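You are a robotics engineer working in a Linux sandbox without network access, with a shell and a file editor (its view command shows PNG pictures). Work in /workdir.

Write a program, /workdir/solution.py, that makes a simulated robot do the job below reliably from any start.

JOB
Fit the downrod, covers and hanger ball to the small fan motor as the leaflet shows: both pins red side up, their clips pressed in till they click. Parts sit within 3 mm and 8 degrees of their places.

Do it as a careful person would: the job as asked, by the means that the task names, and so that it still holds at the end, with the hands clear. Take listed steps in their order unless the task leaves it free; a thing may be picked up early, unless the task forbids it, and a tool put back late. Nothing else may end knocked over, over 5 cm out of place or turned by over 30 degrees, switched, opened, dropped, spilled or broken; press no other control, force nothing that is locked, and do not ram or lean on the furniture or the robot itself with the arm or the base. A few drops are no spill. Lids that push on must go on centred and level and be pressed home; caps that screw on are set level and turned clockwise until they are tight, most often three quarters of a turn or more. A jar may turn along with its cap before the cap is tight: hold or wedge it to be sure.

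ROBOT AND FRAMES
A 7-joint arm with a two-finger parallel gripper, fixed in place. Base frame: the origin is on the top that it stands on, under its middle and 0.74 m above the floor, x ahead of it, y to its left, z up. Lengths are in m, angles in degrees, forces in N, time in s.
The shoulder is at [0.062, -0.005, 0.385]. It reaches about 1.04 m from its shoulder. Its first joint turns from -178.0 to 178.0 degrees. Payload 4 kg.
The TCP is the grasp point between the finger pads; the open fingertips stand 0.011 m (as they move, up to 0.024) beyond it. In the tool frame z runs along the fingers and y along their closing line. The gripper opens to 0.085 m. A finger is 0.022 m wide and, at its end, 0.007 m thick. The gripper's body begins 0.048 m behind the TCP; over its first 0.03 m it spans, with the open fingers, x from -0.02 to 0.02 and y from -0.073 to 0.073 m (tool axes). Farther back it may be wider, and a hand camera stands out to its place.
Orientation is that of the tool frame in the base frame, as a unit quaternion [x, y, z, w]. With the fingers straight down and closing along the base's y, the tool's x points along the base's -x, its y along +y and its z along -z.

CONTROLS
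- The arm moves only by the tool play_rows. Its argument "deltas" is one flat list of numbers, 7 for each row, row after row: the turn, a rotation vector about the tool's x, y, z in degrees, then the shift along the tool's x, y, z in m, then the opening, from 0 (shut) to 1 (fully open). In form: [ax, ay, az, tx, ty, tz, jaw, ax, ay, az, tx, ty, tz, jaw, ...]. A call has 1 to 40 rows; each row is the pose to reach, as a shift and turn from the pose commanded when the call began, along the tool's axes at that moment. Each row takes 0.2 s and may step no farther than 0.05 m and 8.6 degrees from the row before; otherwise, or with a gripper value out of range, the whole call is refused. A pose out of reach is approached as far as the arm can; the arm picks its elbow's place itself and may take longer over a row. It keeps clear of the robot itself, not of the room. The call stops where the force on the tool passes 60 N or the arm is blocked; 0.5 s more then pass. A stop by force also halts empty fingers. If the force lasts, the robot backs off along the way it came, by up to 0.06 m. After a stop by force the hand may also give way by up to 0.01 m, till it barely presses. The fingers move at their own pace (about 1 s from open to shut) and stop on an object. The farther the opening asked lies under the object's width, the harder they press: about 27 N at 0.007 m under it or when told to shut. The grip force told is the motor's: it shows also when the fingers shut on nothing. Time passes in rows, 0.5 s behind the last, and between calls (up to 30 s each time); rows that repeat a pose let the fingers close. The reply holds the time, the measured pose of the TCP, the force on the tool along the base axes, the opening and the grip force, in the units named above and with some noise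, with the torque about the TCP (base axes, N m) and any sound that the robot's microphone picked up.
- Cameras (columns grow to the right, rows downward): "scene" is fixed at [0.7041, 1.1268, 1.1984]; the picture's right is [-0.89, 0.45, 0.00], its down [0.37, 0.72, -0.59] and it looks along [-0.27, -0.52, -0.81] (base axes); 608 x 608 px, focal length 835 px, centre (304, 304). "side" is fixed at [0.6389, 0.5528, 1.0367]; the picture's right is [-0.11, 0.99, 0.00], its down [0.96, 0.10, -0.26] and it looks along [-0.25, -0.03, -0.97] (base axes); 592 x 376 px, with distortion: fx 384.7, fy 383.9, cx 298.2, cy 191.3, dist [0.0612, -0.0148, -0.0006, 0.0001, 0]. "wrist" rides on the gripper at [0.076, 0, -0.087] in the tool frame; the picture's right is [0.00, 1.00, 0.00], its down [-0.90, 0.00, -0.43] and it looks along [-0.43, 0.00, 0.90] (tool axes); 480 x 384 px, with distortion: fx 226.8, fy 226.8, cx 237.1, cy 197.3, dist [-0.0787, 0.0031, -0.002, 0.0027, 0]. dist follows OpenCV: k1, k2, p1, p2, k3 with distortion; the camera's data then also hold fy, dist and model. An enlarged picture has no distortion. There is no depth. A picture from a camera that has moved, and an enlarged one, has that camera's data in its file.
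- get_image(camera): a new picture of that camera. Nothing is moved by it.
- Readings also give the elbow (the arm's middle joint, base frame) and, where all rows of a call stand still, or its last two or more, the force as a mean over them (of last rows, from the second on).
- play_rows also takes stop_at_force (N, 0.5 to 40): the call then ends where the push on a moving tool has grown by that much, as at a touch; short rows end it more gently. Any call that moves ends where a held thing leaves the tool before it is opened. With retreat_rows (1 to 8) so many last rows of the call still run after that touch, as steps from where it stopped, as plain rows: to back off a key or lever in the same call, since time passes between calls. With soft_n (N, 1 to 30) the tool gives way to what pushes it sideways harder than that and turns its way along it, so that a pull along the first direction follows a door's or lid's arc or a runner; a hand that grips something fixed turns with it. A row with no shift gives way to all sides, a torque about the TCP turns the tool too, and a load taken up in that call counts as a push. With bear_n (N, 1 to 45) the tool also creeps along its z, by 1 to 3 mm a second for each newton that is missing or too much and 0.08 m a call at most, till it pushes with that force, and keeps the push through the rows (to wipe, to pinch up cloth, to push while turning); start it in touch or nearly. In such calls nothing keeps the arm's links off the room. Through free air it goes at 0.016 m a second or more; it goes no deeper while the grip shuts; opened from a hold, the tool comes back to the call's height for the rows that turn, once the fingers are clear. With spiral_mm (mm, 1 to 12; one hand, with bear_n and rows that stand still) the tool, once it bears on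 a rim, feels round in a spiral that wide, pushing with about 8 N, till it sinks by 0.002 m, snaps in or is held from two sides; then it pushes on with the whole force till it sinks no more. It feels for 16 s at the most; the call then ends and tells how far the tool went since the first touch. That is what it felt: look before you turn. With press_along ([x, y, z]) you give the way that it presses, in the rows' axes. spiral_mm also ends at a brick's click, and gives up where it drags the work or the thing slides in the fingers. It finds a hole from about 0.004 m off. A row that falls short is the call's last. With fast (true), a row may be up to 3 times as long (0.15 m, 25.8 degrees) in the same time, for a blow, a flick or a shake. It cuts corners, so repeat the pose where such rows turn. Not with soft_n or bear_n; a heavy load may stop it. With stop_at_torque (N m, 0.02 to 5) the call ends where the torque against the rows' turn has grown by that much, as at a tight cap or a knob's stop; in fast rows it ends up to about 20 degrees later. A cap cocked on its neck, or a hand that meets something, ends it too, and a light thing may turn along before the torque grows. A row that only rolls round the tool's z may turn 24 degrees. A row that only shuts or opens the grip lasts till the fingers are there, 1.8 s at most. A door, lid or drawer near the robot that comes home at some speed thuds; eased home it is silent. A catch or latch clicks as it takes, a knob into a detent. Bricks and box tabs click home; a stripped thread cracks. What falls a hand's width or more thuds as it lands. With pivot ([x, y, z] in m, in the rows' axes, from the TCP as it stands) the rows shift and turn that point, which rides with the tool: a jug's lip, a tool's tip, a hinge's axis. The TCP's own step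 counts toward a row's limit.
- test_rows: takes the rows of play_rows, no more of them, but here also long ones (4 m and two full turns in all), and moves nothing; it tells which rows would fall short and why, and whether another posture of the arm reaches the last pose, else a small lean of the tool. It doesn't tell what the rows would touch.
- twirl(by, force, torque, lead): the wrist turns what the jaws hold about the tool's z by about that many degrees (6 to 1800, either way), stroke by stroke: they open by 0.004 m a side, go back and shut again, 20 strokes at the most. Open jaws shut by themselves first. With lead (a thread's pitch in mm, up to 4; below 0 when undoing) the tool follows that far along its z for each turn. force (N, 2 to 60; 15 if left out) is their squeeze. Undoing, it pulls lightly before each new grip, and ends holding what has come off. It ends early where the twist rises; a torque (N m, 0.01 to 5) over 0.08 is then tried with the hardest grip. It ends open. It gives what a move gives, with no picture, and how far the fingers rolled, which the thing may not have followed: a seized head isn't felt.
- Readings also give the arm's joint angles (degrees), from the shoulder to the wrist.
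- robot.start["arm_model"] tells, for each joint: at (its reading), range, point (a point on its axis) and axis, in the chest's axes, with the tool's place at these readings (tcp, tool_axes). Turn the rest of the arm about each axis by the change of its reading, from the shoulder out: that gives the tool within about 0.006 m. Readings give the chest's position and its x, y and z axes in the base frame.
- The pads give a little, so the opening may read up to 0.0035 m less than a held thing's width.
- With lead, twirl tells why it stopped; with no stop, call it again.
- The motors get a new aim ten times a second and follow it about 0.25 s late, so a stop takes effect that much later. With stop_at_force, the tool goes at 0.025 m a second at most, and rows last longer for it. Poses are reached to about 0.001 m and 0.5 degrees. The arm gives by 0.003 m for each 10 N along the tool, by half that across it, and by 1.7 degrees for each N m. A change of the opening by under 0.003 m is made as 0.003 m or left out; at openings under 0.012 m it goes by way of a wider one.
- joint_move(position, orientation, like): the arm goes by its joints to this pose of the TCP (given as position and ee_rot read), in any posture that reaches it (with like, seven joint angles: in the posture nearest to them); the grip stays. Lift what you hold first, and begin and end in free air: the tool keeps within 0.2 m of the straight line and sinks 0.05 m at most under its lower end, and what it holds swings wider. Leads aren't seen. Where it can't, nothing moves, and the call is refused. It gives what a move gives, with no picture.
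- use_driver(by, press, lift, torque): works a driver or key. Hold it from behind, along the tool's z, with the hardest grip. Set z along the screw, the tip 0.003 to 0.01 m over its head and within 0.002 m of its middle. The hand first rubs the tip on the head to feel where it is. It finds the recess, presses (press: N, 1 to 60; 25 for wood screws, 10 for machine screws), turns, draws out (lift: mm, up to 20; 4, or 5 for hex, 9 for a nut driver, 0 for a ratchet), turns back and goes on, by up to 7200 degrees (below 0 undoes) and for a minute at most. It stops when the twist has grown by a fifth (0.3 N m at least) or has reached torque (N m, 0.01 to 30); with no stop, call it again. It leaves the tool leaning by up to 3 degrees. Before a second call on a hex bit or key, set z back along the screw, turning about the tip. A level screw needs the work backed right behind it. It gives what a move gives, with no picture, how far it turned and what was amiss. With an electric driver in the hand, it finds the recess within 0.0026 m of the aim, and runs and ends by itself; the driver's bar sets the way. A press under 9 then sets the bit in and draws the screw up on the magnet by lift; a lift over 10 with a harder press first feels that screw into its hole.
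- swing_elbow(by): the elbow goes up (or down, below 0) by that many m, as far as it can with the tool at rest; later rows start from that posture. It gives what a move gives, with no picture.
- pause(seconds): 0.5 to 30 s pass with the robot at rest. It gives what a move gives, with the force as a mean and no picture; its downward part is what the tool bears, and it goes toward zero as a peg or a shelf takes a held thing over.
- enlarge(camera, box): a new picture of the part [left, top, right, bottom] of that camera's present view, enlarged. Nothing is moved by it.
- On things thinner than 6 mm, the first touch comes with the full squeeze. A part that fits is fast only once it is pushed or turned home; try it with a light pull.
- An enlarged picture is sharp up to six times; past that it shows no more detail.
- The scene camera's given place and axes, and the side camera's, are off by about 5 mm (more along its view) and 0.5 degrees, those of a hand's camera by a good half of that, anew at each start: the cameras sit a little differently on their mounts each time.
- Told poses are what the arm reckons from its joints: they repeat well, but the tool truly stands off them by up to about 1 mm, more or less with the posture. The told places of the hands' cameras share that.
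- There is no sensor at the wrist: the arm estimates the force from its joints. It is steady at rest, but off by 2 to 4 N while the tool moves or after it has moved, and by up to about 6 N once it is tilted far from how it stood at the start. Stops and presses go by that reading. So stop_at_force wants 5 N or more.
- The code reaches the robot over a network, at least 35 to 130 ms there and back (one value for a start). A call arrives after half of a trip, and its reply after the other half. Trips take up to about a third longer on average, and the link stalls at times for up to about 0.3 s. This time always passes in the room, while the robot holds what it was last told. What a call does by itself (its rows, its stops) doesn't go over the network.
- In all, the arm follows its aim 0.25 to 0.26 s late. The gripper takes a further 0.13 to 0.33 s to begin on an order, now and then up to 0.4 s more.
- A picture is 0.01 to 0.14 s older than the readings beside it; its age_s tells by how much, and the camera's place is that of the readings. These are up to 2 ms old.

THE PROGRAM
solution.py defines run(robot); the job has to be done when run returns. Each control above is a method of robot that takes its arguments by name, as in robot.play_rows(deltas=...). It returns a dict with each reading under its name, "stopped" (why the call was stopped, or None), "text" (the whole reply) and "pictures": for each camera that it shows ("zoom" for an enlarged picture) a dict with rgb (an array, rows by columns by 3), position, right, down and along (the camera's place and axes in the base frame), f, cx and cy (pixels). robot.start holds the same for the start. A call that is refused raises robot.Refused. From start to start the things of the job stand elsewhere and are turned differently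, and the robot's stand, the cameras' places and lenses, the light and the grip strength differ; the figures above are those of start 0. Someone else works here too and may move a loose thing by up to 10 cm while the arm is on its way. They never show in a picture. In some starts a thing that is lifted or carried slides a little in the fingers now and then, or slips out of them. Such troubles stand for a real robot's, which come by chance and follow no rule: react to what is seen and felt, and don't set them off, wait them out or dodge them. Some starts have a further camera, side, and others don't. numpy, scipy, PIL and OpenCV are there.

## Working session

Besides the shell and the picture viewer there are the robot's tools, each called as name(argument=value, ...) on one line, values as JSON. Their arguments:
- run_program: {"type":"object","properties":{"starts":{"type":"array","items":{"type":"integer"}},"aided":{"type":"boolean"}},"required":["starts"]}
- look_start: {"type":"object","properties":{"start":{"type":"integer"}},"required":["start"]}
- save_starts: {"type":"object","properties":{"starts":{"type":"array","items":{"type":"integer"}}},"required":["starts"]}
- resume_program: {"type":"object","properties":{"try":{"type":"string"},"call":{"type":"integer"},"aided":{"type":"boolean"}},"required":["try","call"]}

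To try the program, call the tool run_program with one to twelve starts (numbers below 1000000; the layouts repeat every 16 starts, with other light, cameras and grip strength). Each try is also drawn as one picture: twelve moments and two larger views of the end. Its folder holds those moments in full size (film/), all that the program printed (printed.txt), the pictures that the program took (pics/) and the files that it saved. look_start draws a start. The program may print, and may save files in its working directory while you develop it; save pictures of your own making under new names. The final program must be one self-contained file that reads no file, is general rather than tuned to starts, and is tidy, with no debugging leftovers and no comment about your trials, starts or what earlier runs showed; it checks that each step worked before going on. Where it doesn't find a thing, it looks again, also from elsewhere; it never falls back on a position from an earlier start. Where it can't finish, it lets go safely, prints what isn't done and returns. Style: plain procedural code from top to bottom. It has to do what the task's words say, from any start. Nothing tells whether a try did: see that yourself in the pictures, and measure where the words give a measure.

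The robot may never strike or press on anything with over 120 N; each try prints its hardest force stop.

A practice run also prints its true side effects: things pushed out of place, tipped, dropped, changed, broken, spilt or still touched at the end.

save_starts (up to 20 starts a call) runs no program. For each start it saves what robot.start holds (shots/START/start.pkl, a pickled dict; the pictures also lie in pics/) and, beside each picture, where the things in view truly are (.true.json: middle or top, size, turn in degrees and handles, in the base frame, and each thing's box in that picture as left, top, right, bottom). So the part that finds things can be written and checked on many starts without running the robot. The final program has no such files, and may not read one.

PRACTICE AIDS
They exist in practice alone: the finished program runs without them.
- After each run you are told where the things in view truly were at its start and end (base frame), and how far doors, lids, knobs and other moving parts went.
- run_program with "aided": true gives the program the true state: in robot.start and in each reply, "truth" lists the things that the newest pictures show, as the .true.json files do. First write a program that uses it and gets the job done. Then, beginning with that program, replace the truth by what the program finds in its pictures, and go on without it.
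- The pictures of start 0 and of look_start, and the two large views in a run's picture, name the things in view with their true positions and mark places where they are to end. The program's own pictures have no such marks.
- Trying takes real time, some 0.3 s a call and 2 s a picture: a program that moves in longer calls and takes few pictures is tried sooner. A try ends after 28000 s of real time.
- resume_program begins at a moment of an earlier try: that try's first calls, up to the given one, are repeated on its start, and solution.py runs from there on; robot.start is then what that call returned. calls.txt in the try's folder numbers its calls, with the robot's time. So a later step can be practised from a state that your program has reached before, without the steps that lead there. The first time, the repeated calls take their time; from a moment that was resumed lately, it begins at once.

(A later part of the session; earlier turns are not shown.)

```bash
cd /workdir; wc -l src/*.py; cat src/g_find.py
```

```text
   114 src/a_head.py
   136 src/b_shapes.py
    88 src/b_shapes2.py
   283 src/c_vision.py
   423 src/d_arm.py
   278 src/e_plan.py
    93 src/f_kit.py
   255 src/g_find.py
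   934 src/h_fit.py
  2604 total
# ---------------------------------------------------------------- measuring parts

SEEN = 0.55   # the agreement from which a part counts as seen


def tool_now():
    return rig["tool"] @ rig["drift"]


def pose_of(name):
    return tool_now() @ things[name]["T"] if things[name]["held"] else things[name]["T"]


def middle_of(name):
    return carry(pose_of(name), things[name]["shape"]["bound"][0])


def bystanders(but=None):
    """What may stand between a camera and a part."""
    return [thing for name, thing in things.items() if name != but and not thing.get("lost")]


def share_in_sight(view, name):
    return len(outline(view, things[name], bystanders())[0]) / len(things[name]["shape"]["lines"])


def both_cameras(point, size):
    wrist, scene = close_up("wrist", point, size), close_up("scene", point, size)
    scene["drift"] = wrist["drift"]
    return [wrist, scene]


def frame_size(shape):
    return 2.3 * shape["bound"][1] + 20


def doubt_resting(body, spread):
    """Doubts a pose along and about the base's axes through the middle of the part."""
    return doubt(body, spread, inverse(body["T"]) @ shift(carry(body["T"], body["shape"]["bound"][0])))


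def agreement(found):
    """The share of an outline that lies on edges, over several views, each counted by how much of it it shows.

    A view that agrees counts for more than one that doesn't, since something unknown may stand in that one's way."""
    weights = np.minimum(found[:, 1], 0.3) * (0.3 + found[:, 0])
    return float(found[:, 0] @ weights / max(weights.sum(), 0.15))


def best_fit(views, bodies, free, others, searches, enough=0.75):
    """Fits the free bodies, the drift and the scene camera to pairs of views, searching wider while a body sits badly.

    Changes nothing; returns the first body's agreement, and each unknown with its fitted pose."""
    unknowns = [*free, views[1]["lens"], *(view["drift"] for view in views[::2])]
    start, best = [u["T"] for u in unknowns], None
    for search in searches:
        found = fit([(view, body) for body in bodies for view in views], unknowns, search, others)
        quality = [agreement(rows) for rows in found.reshape(len(bodies), len(views), 2)]
        if best is None or sum(quality) > sum(best[0]) + 0.03:
            best = quality, [(u, u["T"]) for u in unknowns]
        for u, T in zip(unknowns, start):
            u["T"] = T
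        if min(best[0]) > enough:
            break
    return best[0][0], best[1]


def observe(views, free, fixed=()):
    """Refits the free things to the views, and the arm's drift by the fixed ones.

    Returns the agreement of the first of the free things; if that one is not seen, nothing is changed."""
    bodies = [things[name] for name in (*free, *fixed)]
    quality, fitted = best_fit(views, bodies, bodies[:len(free)], bystanders(), (0, 4, 12))
    if quality > SEEN:
        for unknown, T in fitted:
            unknown["T"] = T
        rig["drift"] = views[0]["drift"]["T"]
    return quality


def match(view, part, body, points, tangents, reach):
    """Slides an outline and the part's colours over the picture by up to reach mm. Returns the best score and its shift."""
    steps = int(reach * pixels_per_mm(view, body))
    scores = shift_scores(view, body, *pixels_and_normals(view, body, points, tangents), steps)
    colours = patches(part, placed(body, view), eye_pose(view)[:3, 3])
    for colour, probes in colours:
        weight = 0.35 if colour == "other" else 0.6
        scores *= 1 - weight + weight * slide([colour_maps(view)[colour]] * len(probes), project(view, probes), steps)
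    _, score, _, jump = cv2.minMaxLoc(scores)
    telling = part != "pin" or any(colour == "red" for colour, _ in colours)
    return score * (1.0 if telling else 0.75), np.subtract(jump, steps)


def tint(views, part, body, others):
    """How well the colours at a part's place match its own, in the views that show them."""
    matches = {}
    for view in views:
        for colour, probes in patches(part, placed(body, view), eye_pose(view)[:3, 3]):
            probes = probes[in_sight(view, probes, others)]
            if len(probes):
                matches.setdefault(colour, []).append(sample(colour_maps(view)[colour], project(view, probes)[None]).mean())
    return float(np.mean([np.mean(values) for values in matches.values()] or [1.0]))


def redness(views, pin):
    """How red the place of a pin's red face is, in the view that shows it best, if only as a sliver."""
    probes = np.array([circle(2, z, 4)[:, :3] + 5.5 * X for z in (6.8, 7.2, 7.6)])
    facing = [view for view in views if unit(carry(inverse(placed(pin, view)), eye_pose(view)[:3, 3]))[2] > 0.03]
    return max((sample(colour_maps(view)["red"], project(view, carry(placed(pin, view), probes))).mean(axis=1).max()
                for view in facing), default=0.0)


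def likeliest(views, name, guesses, resting=False):
    """Fits the most promising of these guesses at a part. Returns the best one's agreement, its likeness and itself.

    The likeness goes by the colours and, for a part that rests on the floor, by whether it touches that."""
    part, others, rated = kind(name), bystanders(name), []

    def promise(body):
        outlines = [(view, *outline(view, body, others)) for view in views]
        return sum(match(view, part, body, points[::2], tangents[::2], 4)[0] for view, points, tangents in outlines if len(points) > 24)

    for body in sorted(guesses, key=promise, reverse=True)[:5]:
        quality, fitted = best_fit(views, [body], [body], others, (0, 5), enough=0.9)
        body["T"] = fitted[0][1]
        flipped = dict(body, T=body["T"] @ turn(X, 180))
        if part == "pin" and redness(views, flipped) > max(0.3, redness(views, body)):
            body = flipped
        afloat = np.clip(abs(floor_distance(part, body["T"])) - 2, 0, 4) if resting else 0
        rated.append((quality, (0.4 + 0.6 * tint(views, part, body, others)) * (1 - 0.06 * afloat), body))
    return max(rated, key=lambda rating: rating[0] * rating[1])


# ---------------------------------------------------------------- finding the parts

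def attitudes(part, fallen):
    """For each way that a part may rest, its poses turned about the vertical."""
    found = []
    for rest in rests(part)[:None if fallen else 1]:
        upright, large = abs(rest[2, 2]) > 0.999, SHAPES[part]["bound"][1] > 50
        step = 360 if upright and part not in ("ball", "clip") else 5 if large else 12
        rolls = (0, 90, 180, 270) if part == "pin" and rest[2, 2] > 0.9 else (0,)
        found.append([turn(Z, yaw) @ rest @ turn(X, roll) for yaw in range(0, 180 if upright and part != "clip" else 360, step) for roll in rolls])
    return found


def scan(view, part, spots, poses, reach):
    """Slides the part in each pose over the picture, up to reach mm from each spot. Returns pairs of score and pose."""
    shape, eye, found = SHAPES[part], eye_pose(view)[:3, 3], []
    for spot, pose in product(spots, poses):
        body = dict(T=shift(spot) @ pose, shape=shape, held=False)
        points, tangents = edges_from(shape, carry(inverse(body["T"]), eye))
        chosen = np.linspace(0, len(points) - 1, 130).astype(int)
        chosen = chosen[~hidden(carry(body["T"], points[chosen]), eye, shape, body["T"])]
        score, jump = match(view, part, body, points[chosen], tangents[chosen], reach)
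        middle = carry(body["T"], shape["bound"][0])
        found.append((score, shift(on_plane(view, project(view, middle) + jump, middle[2]) - middle) @ body["T"]))
    return found


def best_first(found, least):
    return [T for score, T in sorted(found, key=lambda pair: -pair[0]) if score > least]


def sweep(view, part, fallen):
    """Scans all of the board and the table round it that the view shows. Returns poses, the likeliest first."""
    found = []
    for poses in attitudes(part, fallen):
        pitch = np.clip(2600 / carry(poses[0], SHAPES[part]["skin"])[:, 2].max(), 25, 130)
        spots = carry(kit(), [(x + pitch / 2, y + pitch / 2, BOARD_TOP) for x in np.arange(-450, 450, pitch)
                              for y in np.arange(-225, 165, pitch)])
        found += scan(view, part, spots[in_picture(view, project(view, spots), -pitch / 3)], poses, 0.6 * pitch)
    return best_first(found, 0.25)


def tilts_at(name, T):
    """How a part that is seen at about T may be tilted: over the board's edge, or propped on something beside it."""
    middle, radius = carry(T, SHAPES[kind(name)]["bound"][0]), SHAPES[kind(name)]["bound"][1]
    edge = np.abs(carry(inverse(kit()), middle)[:2] - SHAPES["board"]["bound"][0][:2]) - [360, 160]
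    astride, propped = abs(edge.max()) < radius, clearance(middle[None], [name, "board", "table"]) < 0.9 * radius
    if kind(name) == "pin":
        return [turn(np.cross(Z, T[:3, 0]), tilt) for tilt in (-6, -12, 9, 17, 24) if astride or propped]
    over_edge = [turn(kit()[:3, 1 - np.argmax(edge)], tilt) for tilt in (12, -12) if astride]
    return over_edge + [turn(turn(Z, a)[:3, 0], tilt) for a in range(0, 360, 45) for tilt in (15, 30) if propped]


def variants(name, T, eye):
    """Guesses at a part that is seen at about T: turned about its axis, tilted, on the board or on the table."""
    part, shape, tilts = kind(name), SHAPES[kind(name)], tilts_at(name, T)
    middle, level, guesses = carry(T, shape["bound"][0]), np.eye(4), []
    spins = [turn(X, roll) for roll in (0, 90, 180, 270)] if part == "pin" else [
        turn(Z, spin) for spin in (range(0, 180, 15) if part in ("rod", "ball") else (0,))]
    lies = [(level, False)] + [(tilt, False) for tilt in tilts] + ([(level, True)] if tilts else [])
    for (tilt, on_table), spin in product(lies, spins):
        pose = turned_about(T @ spin, middle, tilt)
        for _ in range(4):
            gap = carry(pose, shape["skin"])[:, 2].min() if on_table else floor_distance(part, pose)
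            pose = shift((middle - eye) * gap / (eye[2] - middle[2])) @ pose
        guesses.append(doubt_resting(dict(T=pose, shape=shape, held=False), [3, 3, 2, *[5 if tilts else 2] * 2, 8]))
    return guesses


def recognise(name, T, fallen=None):
    """Looks closely for a part at T or, if told whether it may have fallen, in any pose there. Returns whether it is found."""
    part, shape = kind(name), SHAPES[kind(name)]
    middle = carry(T, shape["bound"][0])
    views = both_cameras(middle, frame_size(shape) + 15)
    guesses = [doubt_resting(dict(T=T, shape=shape, held=False), [3, 3, 2, 2, 2, 8])]
    if fallen is not None:
        poses = [pose for poses in attitudes(part, fallen) for pose in poses]
        rough = best_first(scan(views[0], part, [[*middle[:2], BOARD_TOP]], poses, 20), 0.15)[:4]
        guesses = [guess for pose in rough for guess in variants(name, pose, eye_pose(views[0])[:3, 3])]
    if not guesses:
        return False
    quality, likeness, body = likeliest(views, name, guesses, resting=fallen is not None)
    if part == "pin":   # the gleam along its shank passes for an edge
        nudged = [turned_about(body["T"], body["T"][:3, 3], turn(Z, yaw)) for yaw in np.linspace(-7, 7, 5)]
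        quality, likeness, body = likeliest(views, name, [doubt_resting(dict(body, T=T), [2, 2, 2, 3, 3, 4]) for T in nudged], True)
    alike = max(quality * likeness, quality - 0.3) > (0.78 if part == "clip" else 0.6)
    in_view = sum(len(outline(view, body, bystanders(name))[0]) for view in views) > 0.5 * len(shape["lines"])
    if found := alike and in_view and is_vacant(name, body["T"]):
        things[name] = dict(body, quality=quality)
    return found


def look_for(name, view, poses, fallen):
    """Looks at the part's holder and then at the first few different places of these poses. Returns whether it is found."""
    if any(recognise(name, T) for T in holder_poses(name)):
        return True
    tried = []
    for T in poses():
        middle = carry(T, SHAPES[kind(name)]["bound"][0])
        new = len(tried) < 4 and all(np.linalg.norm(middle - other) > 20 for other in tried)
        if new and is_vacant(name, T) and len(in_sight(view, middle[None], bystanders(name))):
            tried.append(middle)
            if recognise(name, T, fallen):
                return True
    return False


def search(names, near=()):
    """Looks down on the table from one place after another, first over the given points, till the parts are found."""
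    missing, fallen = list(names), len(near) > 0
    lookouts = [carry(inverse(kit()), point)[:2] for point in near]
    for x, y in lookouts + [(230, -50), (-230, -50), (0, -130), (330, -150), (-330, -150), (150, 60), (-150, 60)]:
        with suppress(Trouble):
            over(x, y)
            view = mosaic()
            swept = cache(lambda part: sweep(view, part, fallen))
            missing = [name for name in missing if not look_for(name, view, lambda: swept(kind(name)), fallen)]
        if not missing:
            return
    raise Impasse("not found: " + ", ".join(missing))
```

```bash
cd /workdir; sed -n 1,470p src/h_fit.py
```

```text
# ---------------------------------------------------------------- places on the motor

# In the leaflet's order: what each part goes on, and its seat in that part's frame.
SEATS = {"rod": ("motor", (0, 0, 91)), "lower pin": ("motor", (SLEEVE, 0, LOWER_HOLE)),
         "lower clip": ("lower pin", -PIN_HOLE * X - CLIP_PIVOT), "cover": ("rod", (0, 0, -9)), "ring": ("cover", (0, 0, 62)),
         "canopy": ("cover", (0, 0, 72)), "ball": ("rod", (0, 0, 104)), "upper pin": ("ball", (SLEEVE, 0, BALL_HOLE)),
         "upper clip": ("upper pin", -PIN_HOLE * X - CLIP_PIVOT)}
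# Parts that are lined up with the motor however their hosts have turned, and the point of the host that they go by.
SQUARE_WITH_MOTOR = {"ball": (0, 0, 136), "upper pin": (0, 0, BALL_HOLE),
                     "lower clip": (-PIN_HOLE, 0, 0), "upper clip": (-PIN_HOLE, 0, 0)}
# The loose part whose cross holes a pin has to find.
PIERCED = {"lower pin": "rod", "upper pin": "ball"}
# How far from its seat a part is halted to be lined up, and from where on it has entered its way there.
HALTS = dict(rod=(62, 46, 40, 35), pin=(58, 51, 48.5, 46), clip=(24, 21, 18, 15.3), cover=(185, 168, 163, 112),
             ring=(120, 104, 36, 30), canopy=(110, 94, 24, 19), ball=(72, 60, 55, 51))
ENTRY = dict(rod=32, pin=42, clip=12, cover=160, ring=99, canopy=89, ball=48)
# The point of a part to look at while it is fitted, and how much round it.
FOCUS = dict(rod=((0, 0, 10), 110), pin=((-30, 0, 0), 90), clip=((0, 3, 12), 55), cover=((0, 0, 45), 150),
             ring=((0, 0, 0), 100), canopy=((0, 0, 20), 150), ball=((0, 0, 15), 100))
# How far a fitted part may have shifted since it was last seen.
PLAY = dict(rod=(0.2, 0.2, 0.2, 0.6, 0.6, 1), pin=(0.8, 0.3, 0.3, 2.5, 0.6, 0.6), clip=(1, 1, 1.5, 3, 3, 4),
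            cover=(0.6, 0.6, 0.5, 0.6, 0.6, 1), ring=(0.6, 0.6, 1, 1, 1, 1), canopy=(0.8, 0.8, 1, 1, 1, 1),
            ball=(0.8, 0.8, 0.3, 0.5, 0.5, 0.7))
IN_THE_FINGERS = np.array([1.5, 0.4, 1.5, 1.5, 3, 1.5])


def way_out(name):
    """The direction, in the part's frame, from which it is pushed to its seat."""
    return X if kind(name) == "pin" else Z


def seat_of(name, short=0.0):
    """Where a part is to end, or so far short of that."""
    host, place = SEATS[name]
    T = things[host]["T"]
    if name in SQUARE_WITH_MOTOR:
        point, motor = SQUARE_WITH_MOTOR[name], things["motor"]["T"]
        T = shift(carry(T, point) - carry(motor, point)) @ motor
    return T @ shift(place + short * way_out(name))


def off_seat(name):
    return inverse(seat_of(name)) @ pose_of(name)


def misfit(name):
    """How far a part is short of its seat, how far beside the way to it, and by how much it is turned."""
    D = off_seat(name)
    short = float(D[:3, 3] @ way_out(name))
    angle = angle_between(D[:3, 2], Z) if things[name]["shape"].get("plain") else apart(D, np.eye(4))[1]
    return short, float(np.linalg.norm(D[:3, 3] - short * way_out(name))), angle


def roll_of(name):
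    """How far a pin or a clip is turned about the pin's axis."""
    return heading(off_seat(name)[1:3, 1])


def yaw_of(name):
    """How far a part is turned about the vertical."""
    return heading(off_seat(name)[:3, 0])


def is_seated(name):
    short, beside, angle = misfit(name)
    return np.hypot(short, beside) < 2.5 and angle < (4 if name in ("rod", "ball") else 6)


def is_entered(name):
    """Whether the part is so far on its way that it can only be moved along it."""
    short, beside, _ = misfit(name)
    return -10 < short < ENTRY[kind(name)] and beside < 12


def lies_in_hole(name):
    """Whether this is a pin so far in that it can only slide and roll."""
    return kind(name) == "pin" and is_entered(name) and misfit(name)[0] < 30


def stands_in_pin(name):
    """Whether this is a clip that has been let go with its leg in the pin's hole, however the pin has rolled."""
    if kind(name) != "clip" or things[name]["held"] or things[name].get("lost"):
        return False
    *aside, along = carry(inverse(off_seat(name)), CLIP_PIVOT)
    return np.hypot(*aside) < 4 and 3 < along < 14


def stands_askew(name):
    """Whether a clip is out of line with its pin, and it is still worth trying to square it. Once clicked it can't turn."""
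    thing = things[name]
    if not stands_in_pin(name) or "clicked" in thing:
        return False
    return thing.get("upset") or angle_between(off_seat(name)[:3, 0], X) > 5.5 + thing.get("squared", 0)


def needs_pin_set(name):
    """Whether the pin has to be set right for this clip: it is not home, or it has rolled aside with the clip.

    The lower pin is out of sight later on, so it is left with the least roll."""
    thing, pin = things[name], SEATS[name][0]
    if not stands_in_pin(name):
        return not is_done(pin)
    most = 20 if "clicked" not in thing else 2.5 if pin == "lower pin" else 5.5
    return (misfit(pin)[0] > 2 or abs(roll_of(name)) > most) and thing.get("righted", 0) < 3


def is_barred(name):
    """Whether this is a pin whose cross holes have turned away before it is in."""
    return name in PIERCED and not is_entered(name) and abs(wrapped(yaw_of(PIERCED[name]), 180)) > 4


def is_done(name):
    thing = things[name]
    return not thing["held"] and not thing.get("lost") and ("clicked" in thing if kind(name) == "clip" else is_seated(name))


# ---------------------------------------------------------------- watching the part at hand

def hosts_of(name):
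    """The fitted parts to measure along with this one, each allowed its play, and the motor if it is near."""
    host = SEATS[name][0]
    free = [n for n in (host, "ball" if name == "upper clip" else "rod") if n not in ("motor", name)]
    for n in free:
        doubt(things[n], PLAY[kind(n)])
    return list(dict.fromkeys(free)), ["motor"] if name in ("rod", "lower pin", "lower clip", "cover") else []


def doubt_grip(body, way, spread):
    return doubt(body, spread, inverse(body["T"]) @ shift(way["pinch"]))


def spun_guesses(name):
    """Ways in which the rod or the ball may have turned about its axis."""
    thing = things[name]
    spins = range(-40, 41, 8) if name in ("rod", "ball") else ()
    return [doubt(dict(thing, T=thing["T"] @ turn(Z, spin)), [1, 1, 1, 1, 1, 4]) for spin in spins]


def rolled_guesses(name):
    """Ways in which a pin may lie in its hole."""
    thing, short = things[name], misfit(name)[0]
    frame = inverse(tool_now()) if thing["held"] else np.eye(4)
    poses = [frame @ seat_of(name, s) @ turn(X, roll) for s in {0, 6, 3 * round(short / 3)} for roll in range(0, 360, 15)]
    return [doubt(dict(T=T, shape=thing["shape"], held=thing["held"]), [3, 0.5, 0.5, 8, 1, 1]) for T in poses]


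def standing_guesses(name, rolls):
    """Ways in which a clip may stand in its pin's hole. Its straight leg alone would pass for a clip seen edge-on."""
    yaws, play = ((0,), 3) if "clicked" in things[name] else (range(-30, 31, 15), 10)
    poses = [seat_of(name, 0.5) @ turned_about(turn(Z, yaw), CLIP_PIVOT, turn(X, roll)) for roll in rolls for yaw in yaws]
    return [doubt(dict(things[name], T=T), [1, 1, 1, 8, 3, play], shift(CLIP_PIVOT)) for T in poses]


def slid_guesses(name):
    """Ways in which the held part may have slid down or swung between the pads, or been squared up by them."""
    thing = things[name]
    pinch, down, starts = thing["way"]["pinch"], unit(-tool_now()[2, :3] * [1, 0, 1]), [thing["T"]]
    if kind(name) == "pin":
        face = max((side * thing["T"][:3, k] for k in (1, 2) for side in (1, -1)), key=lambda normal: normal[1])
        squared = turned_about(thing["T"], pinch, aligning(face, Y))
        starts = [squared, thing["T"]] if angle_between(face, Y) > 4 else [squared]
    poses = [shift(length * down) @ turned_about(T, pinch, turn(Y, angle))
             for T, angle, length in product(starts, range(-36, 37, 9), (0, 5, 10, 15))]
    return [doubt_grip(dict(T=T, shape=thing["shape"], held=True), thing["way"], 2 * IN_THE_FINGERS) for T in poses]


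def finds_it_slid(name, gain):
    """Looks whether quite another pose of the held part agrees better by so much, and if so takes note of that."""
    thing = things[name]
    views = both_cameras(middle_of(name), frame_size(thing["shape"]) + 30)
    before = best_fit(views, [thing], [thing], bystanders(), (0,))[0]
    guesses = rolled_guesses(name) if lies_in_hole(name) else slid_guesses(name) + spun_guesses(name)
    quality, _, body = likeliest(views, name, guesses)
    if quality < max(SEEN, before + gain):
        return False
    thing.update(T=body["T"], anchor=body["T"], quality=0.0)
    return True


def sees_load(name, free=(), fixed=(), wider=0.0):
    """Measures how the held part sits in the fingers, together with the given things. Returns whether it is seen.

    The wrist camera alone tells little of a part's place between the pads: it only corrects what both cameras saw last."""
    thing, (point, size) = things[name], FOCUS[kind(name)]
    free_pin = kind(name) == "pin" and not is_entered(name)
    for again in (True, False):
        views = both_cameras(carry(pose_of(name), point), size + wider)
        wrist, scene = (share_in_sight(view, name) for view in views)
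        if wrist + scene < 0.2:
            return True
        from_both = scene > (0.35 if free_pin else 0.2)
        slack = 1.0 if from_both else 0.1 if free_pin or kind(name) == "clip" else 0.4
        thing["T"] = thing["T" if from_both else "anchor"]
        doubt_grip(thing, thing["way"], IN_THE_FINGERS * [slack, 1, slack, 1, slack, 1])
        quality = observe(views, [name, *free], fixed)
        edge_on = kind(name) == "clip" and not from_both
        gain = 0.1 if free_pin and not from_both else 0.04
        if quality > max(0.7, thing["quality"] - 0.07) or edge_on or not (again and finds_it_slid(name, gain)):
            break
    thing.update(quality=quality, from_both=from_both, anchor=thing["T" if from_both else "anchor"])
    return quality > SEEN


def look_at_load(name, wider=0.0):
    """Measures the held part against what it is to go on."""
    if not sees_load(name, *hosts_of(name), wider):
        raise Trouble(f"the {name} is not seen in the fingers")


def has_slid(name):
    """Whether the part sits in the fingers too differently from the grip that was planned."""
    way = things[name]["way"]
    distance, angle = apart(*(T @ shift(way["pinch"]) for T in (way["T"], inverse(things[name]["T"]))))
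    return distance > 3 or angle > 6


def follow_motor():
    """Measures whether the motor has slid on the board, by the lowest part that shows, and moves all on it along."""
    stack = ["motor"] + [n for n in SEATS if is_entered(n) and not things[n]["held"] and not things[n].get("lost")]
    lead, height = ("ball", 220) if "ball" in stack else ("rod", 215) if "cover" in stack else ("motor", 105)
    before = doubt_resting(things[lead], [2, 2, 0.02, 0.01, 0.01, 0.7 if lead == "motor" else 0.05])["T"]
    observe(both_cameras(carry(things["motor"]["T"], height * Z), 90), [lead])
    slid = things[lead]["T"] @ inverse(before)
    for name in stack:
        things[name]["T"] = slid @ (before if name == lead else things[name]["T"])


def sees_in_place(name):
    """Measures a part that rests on the motor against what it rests on. Returns whether it is seen."""
    thing, spread = things[name], 3 * np.array(PLAY[kind(name)])
    views = both_cameras(middle_of(name), frame_size(thing["shape"]) + 25)
    guesses, fair = (rolled_guesses(name), 0.75) if lies_in_hole(name) else (spun_guesses(name), 0.85)
    if guesses and (before := best_fit(views, [doubt(thing, spread)], [thing], bystanders(), (0,))[0]) < fair:
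        quality, _, body = likeliest(views, name, guesses)
        if quality > before + 0.06:
            thing["T"] = body["T"]
    free, fixed = hosts_of(name)
    doubt(thing, spread)
    thing["quality"] = observe(views, [name, *free], fixed)
    return thing["quality"] > SEEN


def sees_standing(name, views):
    """Measures how a clip stands in its pin, which is also the best measure of the pin's roll. Returns whether it does."""
    thing, pin = things[name], SEATS[name][0]
    quality, _, body = likeliest(views, name, standing_guesses(name, range(-12, 13, 6)))
    if quality < 0.8:
        quality, _, body = likeliest(views, name, standing_guesses(name, range(-110, 111, 10)))
    thing.update(T=body["T"], lost=quality < 0.7)
    if not stands_in_pin(name):
        return False
    things[pin].update(T=things[pin]["T"] @ turn(X, roll_of(name) - roll_of(pin) + (0 if "clicked" in thing else 5)), lost=False)
    free, fixed = hosts_of(name)
    doubt(thing, PLAY["clip"], shift(CLIP_PIVOT))
    thing["quality"] = observe(views, [name, *free], fixed)
    return stands_in_pin(name)


def look_at_resting(name):
    thing = things[name]
    if is_entered(name):
        sees_in_place(name)
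    else:
        tilt = 4 if kind(name) == "pin" else 2
        doubt_resting(thing, [1, 1, 0.7, 2, 2, 2] if kind(name) == "clip" else [2, 2, 1, tilt, tilt, 3])
        thing["quality"] = observe(both_cameras(middle_of(name), frame_size(thing["shape"])), [name])
    if thing["quality"] < SEEN:
        thing["lost"] = True
        raise Trouble(f"the {name} is not seen where it was")


def inspect_pin(name):
    """Looks down on a pin in its hole for how far it is in and where its red face points."""
    look_from(carry(things[name]["T"], 5.5 * X), heading(seat_of(name)[:3, 0]), 0, 200)
    follow_motor()
    quality, _, body = likeliest(both_cameras(middle_of(name), 110), name, rolled_guesses(name))
    things[name].update(T=body["T"], lost=quality < SEEN)


def inspect_clip(name):
    """Looks at a clip that should stand in its pin: face-on and, if that leaves open how it is turned, from the side.

    One that has clicked can't have left its pin, nor that its hole."""
    (pin, place), clicked, views = SEATS[name], "clicked" in things[name], []
    for azimuth, lean in (0, 25), (65, 15), (-65, 15):
        look_from(carry(seat_of(name), 20 * Z), heading(-seat_of(name)[:3, 0]) + azimuth, lean, 190)
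        follow_motor()
        views = both_cameras(carry(seat_of(name), 18 * Z), 100) + views
        if sees_standing(name, views) and (clicked or len(views) > 2 or share_in_sight(views[1], name) > 0.4):
            return
    things[name]["lost"] = True
    inspect_pin(pin)
    things[pin]["lost"] &= not clicked
    things[name].update(T=things[pin]["T"] @ shift(place), lost=not clicked)


def look_at_fitted(name):
    """Measures a part that has been let go on the motor, if need be from other sides; if it is not there, it is lost."""
    thing, short = things[name], misfit(name)[0]
    sunk = shift(-short * seat_of(name)[:3, 2]) @ thing["T"]
    guesses = [thing["T"]] if kind(name) == "pin" or short < 1 else [sunk, thing["T"]]
    for azimuth in (None, 0, 90, -90):
        if azimuth is not None:
            look_from(middle_of(name), outward(middle_of(name)) + azimuth, -5, 260)
        for thing["T"] in guesses:
            thing["lost"] = not sees_in_place(name)
            if not thing["lost"]:
                return
    if lies_in_hole(name):
        inspect_pin(name)


# ---------------------------------------------------------------- taking and laying down

def steer(name, pose, **how):
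    """Moves the held part from where it is seen to be to the pose."""
    return glide(pose @ inverse(pose_of(name)) @ rig["aim"], **how)


def withdraw(distance=50.0):
    """Takes the open hand away by the clearest of a few straight ways."""
    back, closing = -rig["aim"][:3, 2], rig["aim"][:3, 1]

    def room(way):
        poses = [shift(way * h) @ tool_now() for h in (3, 7, 12, 20, 30, distance)]
        return sum(min(hand_room(T, rig["width"], ["table"]), 4) for T in poses) - 100 * (not in_reach(poses[-1], 3))

    inward = unit((rig["arm"]["points"][0] - rig["aim"][:3, 3]) * [1, 1, 0])
    ways = [Z, back, unit(back + Z), unit(back + 0.5 * inward), unit(Z + 0.5 * inward), unit(back - 0.5 * back[2] * Z)]
    way = max(ways, key=room)
    glide(shift(10 * unit(way - closing * (way @ closing))) @ rig["aim"], shift(way * distance) @ rig["aim"], pace=8)


def ready_jaws(opening):
    """Orders an opening for the empty hand, once nothing stands between the fingers or close beside them.

    The fingers would leave out a small change, so that is made by way of a wider opening."""
    openings = [opening + 8, opening] if 0.7 < abs(rig["width"] - opening) < 3.5 else [opening]
    for _ in range(5):
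        if min(hand_room(tool_now(), width, ["table"]) for width in np.linspace(rig["width"], openings[0], 8)) > 5:
            break
        withdraw(35)
    for opening in openings:
        set_jaws(opening)


def let_go(name):
    """Opens the fingers and takes the hand away.

    For a clip they open no wider than the rod beside it allows, and leave it straight away from the pin, not to roll that."""
    thing = things[name]
    thing.update(T=pose_of(name), held=False)
    for opening in (5.5, 6.5, 8) if kind(name) == "clip" else (thing["way"]["opening"],):
        if rig["width"] < thing["gripped"] + 2:
            set_jaws(opening)
    if stands_in_pin(name):
        glide(shift(thing["T"][:3, :3] @ [0, 4, 17]) @ rig["aim"], pace=3, stop_at_force=10)
    withdraw()


def as_gripped(name):
    """The pose in which a part is to be taken. A clip that leans in its block is set square, or it would jam there."""
    T = things[name]["T"]
    if kind(name) != "clip" or T[2, 2] < 0.95 or is_entered(name):
        return T
    across = kit()[:3, 0] * np.sign(kit()[:3, 0] @ T[:3, 0])
    return turned_about(T, carry(T, CLIP_FOOT + 5 * Z), aligning(T[:3, 0], across))


def pick(name, way):
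    """Comes down on the part and takes it. Returns False if it turns out not to lie as the grip needs it."""
    thing = things[name]
    if kind(name) == "clip":
        look_from(middle_of(name), heading(-thing["T"][:3, 0]), 25, 190)
        look_at_resting(name)
    ready_jaws(way["opening"])
    travel(above(thing["T"] @ way["T"], 45, way))
    for height in (15, 0):
        look_at_resting(name)
        if np.isinf(cost_of_taking(name, way, as_gripped(name), -0.8)):
            return False
        onto = as_gripped(name) @ way["T"]
        if glide(above(onto, height, way) @ inverse(tool_now()) @ rig["aim"], pace=3 if height else 1.5, stop_at_force=8):
            raise Trouble(f"the hand met something on its way to the {name}")
    in_hand = shift((inverse(tool_now()) @ onto)[:3, 3] * [1, 0, 1]) @ inverse(way["T"])
    set_jaws(max(0.0, way["width"] - 8))
    if rig["width"] > way["width"] + 1:
        glide(rig["aim"], dwell=3)
    if not max(0.5, way["width"] - 4) < rig["width"] < way["width"] + 2.5:
        set_jaws(way["opening"])
        thing["lost"] = True
        raise Trouble(f"the fingers did not close on the {name}")
    thing.update(T=in_hand, anchor=in_hand, held=True, way=way, gripped=rig["width"])
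    return True


def lift(name):
    """Lifts the part that was just taken; one that sticks is left where it is."""
    start = rig["aim"]
    freed = start @ shift(0, 0, -30) if things[name]["way"].get("ducks") else shift(0, 0, 14) @ start
    if glide(freed, pace=2.5, stop_at_force=9 if kind(name) == "clip" else 20):
        glide(start, pace=2, stop_at_force=9)
        let_go(name)
        raise Trouble(f"the {name} sticks")
    glide(shift(0, 0, 16) @ freed, raised(freed, 31), pace=5)
    leave_the_edge(name)
    if not sees_load(name):
        raise Trouble(f"the {name} is not seen in the fingers")


def leave_the_edge(name):
    """Carries a part that was lifted near the table's edge in over the board, as far as the way is clear."""
    start, middle = rig["aim"], middle_of(name)
    steps = [length * turn(Z, azimuth)[:3, 0] for length in (30, 60, 90, 120) for azimuth in range(0, 360, 20)]
    gains = [(safety(middle + step) - safety(middle) - 0.15 * np.linalg.norm(step), shift(step) @ start) for step in steps]
    for T in best_first(gains, 10) if carry(inverse(kit()), middle)[1] < TABLE_EDGE + 95 else []:
        if way_is_clear([T], 12):
            return glide(T, pace=5, stop_at_force=10)


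def sidesteps(name, step):
    """Small steps to the sides of a part's way in, first across the edges of the cross holes."""
    first = Z if kind(name) == "pin" else X
    return [step * k * side for k in (1, 2, 3) for side in (first, -first, Y, -Y)]


def lay_down(name, place):
    """Sets the held part down by feel, then looks how it has come to rest."""
    over_place = shift(0, 0, 45) @ place @ inverse(things[name]["T"])
    if not travel_low(over_place):
        travel(over_place)
    for height in (28, 14) if kind(name) in ("rod", "clip") else (6,):
        sees_load(name)
        steer(name, shift(0, 0, height) @ place, pace=4, stop_at_force=6)
    for aside in [0 * X] + sidesteps(name, 0.5):
        steer(name, shift(0, 0, -0.5) @ place @ shift(aside), pace=1.2, stop_at_force=6)
        if kind(name) != "clip" or pose_of(name)[2, 3] < place[2, 3] + 4:
            break
        steer(name, shift(0, 0, 13) @ place @ shift(aside), pace=2)
    let_go(name)
    if kind(name) != "clip":
        look_from(middle_of(name), outward(middle_of(name)), -10, 260)
        if not recognise(name, things[name]["T"], fallen=True):
            things[name]["lost"] = True


def put_aside(name):
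    """Lays the held part down on an open spot: upright if the grip allows that, else as it hangs."""
    part, way = kind(name), present_grip(name)
    for gap, rest in product((0, 12), (rests(part)[0], grounded(part, pose_of(name)))):
        for poses in places(name, rest) if clears_floor(part, shift(0, 0, gap) @ rest, way) else []:
            for _, place in cheapest(poses, lambda T: cost_of_taking(name, way, shift(0, 0, gap) @ T, -0.8), 18):
                return lay_down(name, shift(0, 0, gap) @ place)
    raise Impasse(f"there is no place to put the {name} down")


def goals_for(name, first, last=0.0):
    """The ways through which the part may go, from so far short of its seat to so far.

    A symmetric part may go in with a spin; a pin that lies rolled in its hole may be left with some of that roll."""
    options = [(0, 0, 0)]
    if things[name]["shape"].get("plain"):
        options = [(0, spin, 0) for spin in range(0, 360, 15)]
    elif name in ("rod", "ball"):
        options = [(abs(wrapped(spin - yaw_of(name))), spin, 0) for spin in (0, 180)]
    elif kind(name) == "pin" and is_entered(name):
        options += [(5 * abs(roll), 0, roll) for roll in range(-150, 151, 15) if abs(roll) < abs(roll_of(name)) - 20]
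    stops = list(np.linspace(last, first, int((first - last) / 45) + 2))
    if kind(name) == "clip":
        stops.append(last - 2)
```

```bash
cd /workdir; sed -n 470,934p src/h_fit.py
```

```text
        stops.append(last - 2)
    return [dict(cost=cost, spin=spin, roll=roll, short=last,
                 poses=[seat_of(name, short) @ turn(Z, spin) @ turn(X, roll) for short in stops]) for cost, spin, roll in options]


def aimed(name, way, goal):
    """The grip together with where it is to leave the part. A symmetric part's turn is counted from that goal."""
    thing, spin = things[name], turn(Z, goal["spin"])
    thing["T"] = thing["T"] @ inverse(spin)
    return dict(way, T=spin @ way["T"], short=goal["short"], roll=goal["roll"])


def exchange(name):
    """Names the other end of the rod its top, or gives the name of the first pin or clip to the second."""
    if name == "rod":
        things[name]["T"] = things[name]["T"] @ shift(0, 0, ROD_LENGTH) @ turn(Y, 180)
    else:
        twin = name.replace("lower", "upper")
        things[name], things[twin] = things[twin], things[name]


def choose_plan(name):
    """A grip, then either the goal to push the part to or the place to lay it down for a better grip.

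    As a last resort there is neither: the part is just to be taken out of its corner."""
    if is_entered(name):
        rolled = kind(name) == "pin" and abs(roll_of(name)) > 5
        return plan_taking(name, goals_for(name, max(misfit(name)[0], 0)), False, rolling_grips() if rolled else ())
    choice = not things[name]["held"] and name in ("rod", "lower pin", "lower clip")
    resorts = dict(pin=[(0, True), (14, False), (14, True)], clip=[(6, False), (0, True)]).get(kind(name), [(0, True)])
    for last, relay in [(0, False), *resorts]:
        for _ in range(1 + choice):
            if plan := plan_taking(name, goals_for(name, HALTS[kind(name)][0], last), relay):
                return plan
            if choice:
                exchange(name)
    if not things[name]["held"]:
        ways = (dict(way, ducks=ducks) for ducks in (False, True) for way in grips(kind(name)))
        for _, way in cheapest(ways, lambda way: cost_of_taking(name, way, things[name]["T"]), 12):
            return way, None, None
    return None


def follow_plan(name, way, goal, place):
    """Takes the part as planned, and lays it down again if that is the plan. Returns whether it is held ready to be fitted."""
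    entered = is_entered(name)
    if goal:
        way = aimed(name, way, goal)
    if held():
        things[name].update(way=way, anchor=things[name]["T"])
    elif not pick(name, way):
        return False
    elif not entered:
        lift(name)
    if has_slid(name):
        return False
    if place is not None:
        lay_down(name, place)
    elif goal is None:
        put_aside(name)
    return goal is not None


def fetch(name):
    """Gets the part into a grip in which it can be fitted. Where there is none, it looks at the part anew, once."""
    looked_anew = False
    for _ in range(12):
        lost = [n for n, thing in things.items() if thing.get("lost")]
        if lost and not held():
            search(lost, [middle_of(n) for n in lost])
        plan = choose_plan(name)
        if plan is None and held():
            free_hand()
        elif plan is None and (looked_anew or is_entered(name)):
            break
        elif plan is None:
            things[name]["lost"] = looked_anew = True
        elif follow_plan(name, *plan):
            return
    raise Impasse(f"there is no way to take the {name}")


# ---------------------------------------------------------------- fitting parts

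def push(name, short, force, pace=1.5):
    """Pushes the held part on till it is so far short of its seat. Returns whether it met that force first."""
    way = things["motor"]["T"][:3, :3] @ way_out(name)
    return glide(shift(way * (short - misfit(name)[0])) @ rig["aim"], pace=pace, stop_at_force=force)


def is_shown(name, tools, joints):
    """Whether the scene camera sees the held part with the tool at the first of these poses, and it can go through them all."""
    points = hand_points(rig["width"])
    if joints is None or not in_reach(tools[0], 3) or any(clearance(carry(T, points)) < 3 for T in steps_through(tools, 8)):
        return False
    view = dict(make_view(rig["cameras"]["scene"], "scene"), tool=tools[0], links=links(joints, 14))
    return share_in_sight(view, name) > 0.45


def shows_clip(name, stations):
    tools = [seat_of(name) @ shift(station) @ inverse(things[name]["T"]) for station in stations]
    return can_stand(tools[0], 4) and is_shown(name, tools, postures(tools[0], rig["joints"])[0])


def amended_aim(name, station, aim):
    """The aim that brings the held part to this station by the last look, merged with that by the looks before.

    The arm stops a little off each time, and the wrist camera alone misjudges a pin's height."""
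    seen = seat_of(name) @ shift(station) @ inverse(pose_of(name)) @ rig["aim"]
    if aim is None:
        return seen
    unsure = kind(name) == "pin" and not things[name].get("from_both")
    return part_way(aim, seen, 0.25 if unsure else 0.5 if apart(aim, seen)[0] < 1.5 else 1.0)


def show_pin(name, station):
    """Where the hand hides the held pin from the scene camera, turns it aside for a look. Returns the aim that this gives."""
    start, head, back, aim = rig["aim"], pose_of(name)[:3, 3], shift(6 * seat_of(name)[:3, 0]), None
    for yaw in (0, 25, -25, 40, -40, 55, -55):
        aside = back @ turned_about(start, head, turn(Z, yaw))
        joints = settle_near(aside, rig["joints"])
        if is_shown(name, [aside, start], joints) and not (yaw and beyond_range(joints, 4).any()):
            if yaw:
                glide(aside, pace=3)
                look_at_load(name, wider=30)
                aim = amended_aim(name, station, None)
                glide(start, pace=3)
            break
    return aim


def stations_of(name):
    """Where the part is halted on its way in, from its seat.

    A clip is first held where both cameras see it, the ball where it doesn't hide the rod from the wrist camera."""
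    halts, tool = [short * way_out(name) for short in HALTS[kind(name)]], inverse(things[name]["T"])
    if name == "ball":
        beside = halts[0] - 45 * unit(tool[:3, 0] * [1, 1, 0])
        return [beside, *halts] if can_stand(seat_of(name) @ shift(beside) @ tool, 10) else halts
    if kind(name) != "clip":
        return halts
    beside = np.array([-30.0, 0, 44])
    farther = (0, 0, 40), (-40, 0, 0), (-30, -40, 40), (-40, 0, 60), (-80, -40, 40)
    ways = [[beside]] + [[beside + step, beside] for step in farther]
    return next((way for way in ways if shows_clip(name, way)), ways[0]) + halts


def bring_in(name):
    """Carries the held part to its way in and along that till it is about to enter. Returns False if it slides on the way."""
    stations = stations_of(name)
    travel(seat_of(name) @ shift(stations[0]) @ inverse(things[name]["T"]))
    follow_motor()
    aim = show_pin(name, stations[-1]) if kind(name) == "pin" else None
    for here, onward in zip(stations, stations[1:]):
        look_at_load(name, wider=2 * np.linalg.norm(np.cross(here, way_out(name))))
        if has_slid(name) and not is_entered(name):
            return False
        aim = amended_aim(name, stations[-1], aim)
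        if glide(shift(seat_of(name)[:3, :3] @ (onward - stations[-1])) @ aim, pace=3, stop_at_force=8):
            break
    return True


def roll_by(pin, degrees):
    """Turns the hand about the axis of the pin's hole."""
    head, axis, angles = pose_of(pin)[:3, 3], seat_of(pin)[:3, 0], np.linspace(0, degrees, 2 + int(abs(degrees) / 10))[1:]
    glide(*[turned_about(rig["aim"], head, turn(axis, angle)) for angle in angles], pace=1, stop_at_force=8)


def roll_upright(name):
    """Rolls the held pin in its hole till it stands as this grip is to leave it."""
    for _ in range(4):
        look_at_load(name)
        roll = roll_of(name) - things[name]["way"]["roll"]
        if abs(roll) < 1.5:
            return
        roll_by(name, -np.clip(0.95 * roll, -90, 90))


def slide_home(name):
    """Pushes the part to its seat; where it catches on an edge, eases it back and tries a little to the side.

    A pin goes in short strokes, since one that has caught pushes the motor along."""
    end, caught, tries, stood = things[name]["way"]["short"], np.inf, 0, things["motor"]["T"]
    length, beyond, slack = (8, 1.2, 2) if kind(name) == "pin" else (200, 0.6, 3.5)
    for _ in range(40):
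        left = misfit(name)[0]
        target = max(end - beyond, caught - length / 2 if left > caught else left - length)
        stopped = push(name, target, min(7 + tries / 2, 10))
        if kind(name) == "pin":
            follow_motor()
        look_at_load(name)
        left = misfit(name)[0]
        blocked = stopped or left > target + slack
        if left < end + slack + (3.5 if blocked else -0.8):
            return
        if blocked:
            push(name, left + (3 if stopped else 5), 15)
            if left < caught - 2:
                if kind(name) != "pin":
                    look_at_load(name)
                    steer(name, seat_of(name, misfit(name)[0]), pace=1, stop_at_force=12)
                line, tries = rig["aim"][:3, 3], 0
            steps, axes = sidesteps(name, 0.5 if kind(name) == "pin" and left < 40 else 0.9), seat_of(name)[:3, :3]
            if tries == len(steps) or apart(stood, things["motor"]["T"])[0] > 15:
                break
            aside = ((line - rig["aim"][:3, 3]) @ axes + steps[tries]) * (1 - way_out(name))
            glide(shift(axes @ aside) @ rig["aim"], pace=1)
            caught, tries = left, tries + 1
    raise Trouble(f"the {name} does not slide home")


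def find_hole(name):
    """Sinks the clip's straight leg into the pin's hole."""
    for aside in sidesteps(name, 0.6)[:6]:
        push(name, min(misfit(name)[0], 5), 6, pace=0.8)
        look_at_load(name)
        short, beside, _ = misfit(name)
        if short < 8 and beside < 2.2:
            return
        if short < 11.5 or abs(roll_of(SEATS[name][0])) > 10:
            break
        push(name, HALTS["clip"][-2], 15)
        look_at_load(name)
        steer(name, seat_of(name, HALTS["clip"][-1]) @ shift(aside), pace=3, stop_at_force=8)
    raise Trouble(f"the {name} does not find the pin's hole")


def press_down(name, line, down, length):
    """Presses a clip in small steps, the tool going through a point and so far beyond it. Returns whether it was heard to snap.

    Under load the arm yields to the side, and under mere fingertips the rod tips away; each step makes up for that."""
    bias, rig["heard"], line = rig["force"], "", line - seat_of(name)[:3, 3]
    for _ in range(50):
        off = seat_of(name)[:3, 3] + line - tool_now()[:3, 3]
        if "snap" in rig["heard"] or np.linalg.norm(rig["force"] - bias) > 33 or -off @ down > length:
            break
        aside = off - down * (off @ down)
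        step = 1.2 if held() or np.linalg.norm(aside) < 1.5 else 0.0
        glide(shift(0.85 * aside + step * down) @ rig["aim"], pace=0.7)
        if not held() and "snap" not in rig["heard"]:
            follow_motor()
    if "snap" in rig["heard"]:
        things[name].update(clicked=True, righted=0)
    return "clicked" in things[name]


def to_hole(name):
    """The level step that would bring a clip's tip to where it belongs, and draw the pin fully home."""
    seat = seat_of(name) @ shift(-max(0.3, misfit(SEATS[name][0])[0]), 0, 0)
    return -seat[:3, :2] @ (inverse(seat) @ pose_of(name))[:2, 3]


def best_reach(name, ways):
    """The best of these ways for the empty hand to come to a clip in its pin; a tight one only if there is no other."""
    goal = goals_for(name, 30)[0]
    for slack in (0, 1, 2, 3):
        for _, way in cheapest(ways, lambda way: way["cost"] + cost_of_fitting(name, dict(way, slack=slack), goal, {}), 8):
            return way
    raise Trouble(f"there is no way to reach the {name}")


def reach_for_clip(name, way, point, last):
    """Brings the empty fingers down to so high over a clip in its pin, lined up on this point of it.

    Returns where the tool would touch it."""
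    def on_clip():
        return shift(carry(pose_of(name), point) - carry(seat_of(name), point)) @ seat_of(name) @ way["T"]

    ready_jaws(way["opening"])
    travel(shift(0, 0, 35) @ on_clip())
    for height, pace in (14, 2), (last, 0.8):
        follow_motor()
        glide(shift(0, 0, height) @ on_clip() @ inverse(tool_now()) @ rig["aim"], pace=pace, stop_at_force=8)
    return on_clip()[:3, 3]


def press_from_above(name):
    """Presses a clip that stands in its pin home with the fingertips, straight towards the pin's axis, or it would topple.

    A narrow gap between them keeps the loop from swivelling, but at the top of the rod it would drag that aside."""
    _, aside, up = carry(off_seat(name), CLIP_TOP) - CLIP_PIVOT
    slant, gap = -heading((up, aside)), 4.5 if name == "lower clip" else 0.0
    way, down = best_reach(name, fingertip_presses(slant, gap)), -(seat_of(name) @ turn(X, slant))[:3, 2]
    snapped = press_down(name, reach_for_clip(name, way, CLIP_PIVOT, 3), down, 7)
    glide(shift(-12 * down) @ rig["reading"], pace=3)
    withdraw(40)
    if not snapped:
        things[name]["upset"] = True
        raise Trouble(f"the {name} did not click")


def square_up(name):
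    """Shuts the fingers on the loop of a clip that stands askew in its pin, and turns it into line."""
    thing, yaw = things[name], yaw_of(name)
    thing.update(squared=thing.get("squared", 0) + 1, upset=False)
    square = best_reach(name, loop_pinches())
    way = best_reach(name, [dict(square, T=turn(Z, a) @ square["T"], cost=20 * abs(a - yaw), yaw=a)
                            for a in np.linspace(yaw, 0, 6)])
    reach_for_clip(name, way, 24 * Z, 0)
    set_jaws(0)
    glide(turned_about(rig["aim"], carry(thing["T"], 24 * Z), turn(Z, -way["yaw"])), pace=1, dwell=3, stop_at_force=8)
    thing.update(T=inverse(tool_now()) @ seat_of(name, misfit(name)[0]), held=True, gripped=rig["width"])
    let_go(name)


def right_pin(name):
    """Takes a clip's pin by its head and sets it right. A clip that stands in it goes along."""
    thing, pin, goes_along = things[name], SEATS[name][0], stands_in_pin(name)
    free_hand()
    before = things[pin]["T"]
    thing["righted"] = thing.get("righted", 0) + goes_along
    fetch(pin)
    fit_held(pin)
    if goes_along:
        thing["T"] = things[pin]["T"] @ inverse(before) @ thing["T"]


def click_home(name):
    """Presses the held clip into its pin and, if that has rolled the pin, rolls it back."""
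    pin, centring, down = SEATS[name][0], to_hole(name), -seat_of(name)[:3, 2]
    unloaded, line = shift(centring) @ rig["aim"], tool_now()[:3, 3] + centring
    press_down(name, line, down, misfit(name)[0] + 4.5)
    glide(shift(down * ((tool_now()[:3, 3] - line) @ down + 0.3)) @ unloaded, pace=1.5)
    off = line - tool_now()[:3, 3]
    glide(shift(off - down * (off @ down)) @ rig["aim"], pace=0.7)
    for _ in range(3):
        if not sees_in_place(pin) or abs(roll_of(pin)) < 3.5:
            break
        roll_by(pin, -np.clip(0.9 * roll_of(pin), -5, 5))


def set_clip(name):
    """Puts the held clip into its pin. It is left standing there if the grip can't press it home, or it slides up the pads."""
    thing = things[name]
    find_hole(name)
    if thing["way"]["short"] == 0:
        click_home(name)
    thing["T"] = inverse(tool_now()) @ seat_of(name, 0 if "clicked" in thing else 1.2)


def fit_held(name):
    """Fits the part that is held, lets go and looks at it. Does nothing more if it slides on its way there."""
    if not is_entered(name):
        if not bring_in(name):
            return
    elif kind(name) == "pin":
        roll_upright(name)
    else:
        look_at_load(name)
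        steer(name, seat_of(name, misfit(name)[0] + 0.5), pace=3, stop_at_force=8)
    if kind(name) == "clip":
        set_clip(name)
    else:
        slide_home(name)
    let_go(name)
    if kind(name) != "clip":
        look_at_fitted(name)


def back_off(name):
    """Gets the hand away from the work. A part that would stay where it is on its way in is left there."""
    if not held():
        return withdraw()
    short, beside, _ = misfit(name)
    if is_entered(name) and dict(clip="clicked" in things[name], pin=short < 22).get(kind(name), True):
        let_go(name)
    elif beside < 12 and short < HALTS[kind(name)][0]:
        push(name, HALTS[kind(name)][0], 15)


def free_hand():
    """Lets go of what is held, if anything: where it is, or else on the board."""
    if held():
        back_off(held())
    if held():
        put_aside(held())


def recover(name):
    """After trouble, backs off and looks at what may have been upset. A clip is kept in the fingers."""
    back_off(held() or name)
    if held() and kind(held()) != "clip":
        put_aside(held())
    if kind(name) != "clip":
        if not held() and is_entered(name):
            look_at_fitted(name)
        if name in PIERCED and (things[name].get("lost") or not is_entered(name)):
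            look_from(seat_of(name)[:3, 3], outward(seat_of(name)[:3, 3]), -5, 220)
            follow_motor()
            sees_in_place(PIERCED[name])
    elif not held() and np.linalg.norm(off_seat(name)[:3, 3]) < 25:
        inspect_clip(name)
    elif lies_in_hole(SEATS[name][0]):
        inspect_pin(SEATS[name][0])


def work_on(name):
    """Does what the part, or for a clip its pin, needs next. Returns False if it needs nothing more."""
    if kind(name) == "clip" and needs_pin_set(name):
        right_pin(name)
    elif stands_askew(name):
        square_up(name)
    elif is_barred(name):
        free_hand()
        fetch(PIERCED[name])
        fit_held(PIERCED[name])
    elif is_done(name):
        return False
    elif stands_in_pin(name):
        press_from_above(name)
    else:
        fetch(name)
        fit_held(name)
    if stands_in_pin(name):
        inspect_clip(name)
    return True


def fit_part(name):
    """Works on the part till it is seen to be fitted; tries anew when something goes wrong."""
    troubled = False
    for _ in range(18):
        try:
            if troubled:
                recover(name)
            troubled = False
            if not work_on(name):
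                return
        except Impasse:
            if held() or not is_done(name):
                raise
            return
        except Trouble as trouble:
            print(f"Trying again: {trouble}.")
            troubled = True
    if held() or not is_done(name):
        raise Impasse(f"the {name} could not be fitted")


def survey():
    """Finds the kit, measures the cameras on it and finds the parts."""
    find_kit()
    calibrate()
    over(230, -50)
    calibrate_scene_camera()
    for name in ("lower clip", "upper clip"):
        things[name] = estimate(holder_poses(name)[0], PLAY["clip"], SHAPES["clip"])
    search(["cover", "canopy", "rod", "ball", "ring", "lower pin", "upper pin"])


def run(robot):
    set_up(robot)
    left = list(SEATS)
    try:
        survey()
        while left:
            fit_part(left[0])
            if not is_seated(name := left.pop(0)):
                print(f"The {name} is in, but does not seem to stand square.")
    except (Trouble, robot.Refused) as trouble:
        print(f"Stopped: {trouble}. Not fitted: {', '.join(left)}.")
    with suppress(Trouble, robot.Refused):
        free_hand()
        glide(raised(rig["aim"], 60), stop_at_force=15)
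```

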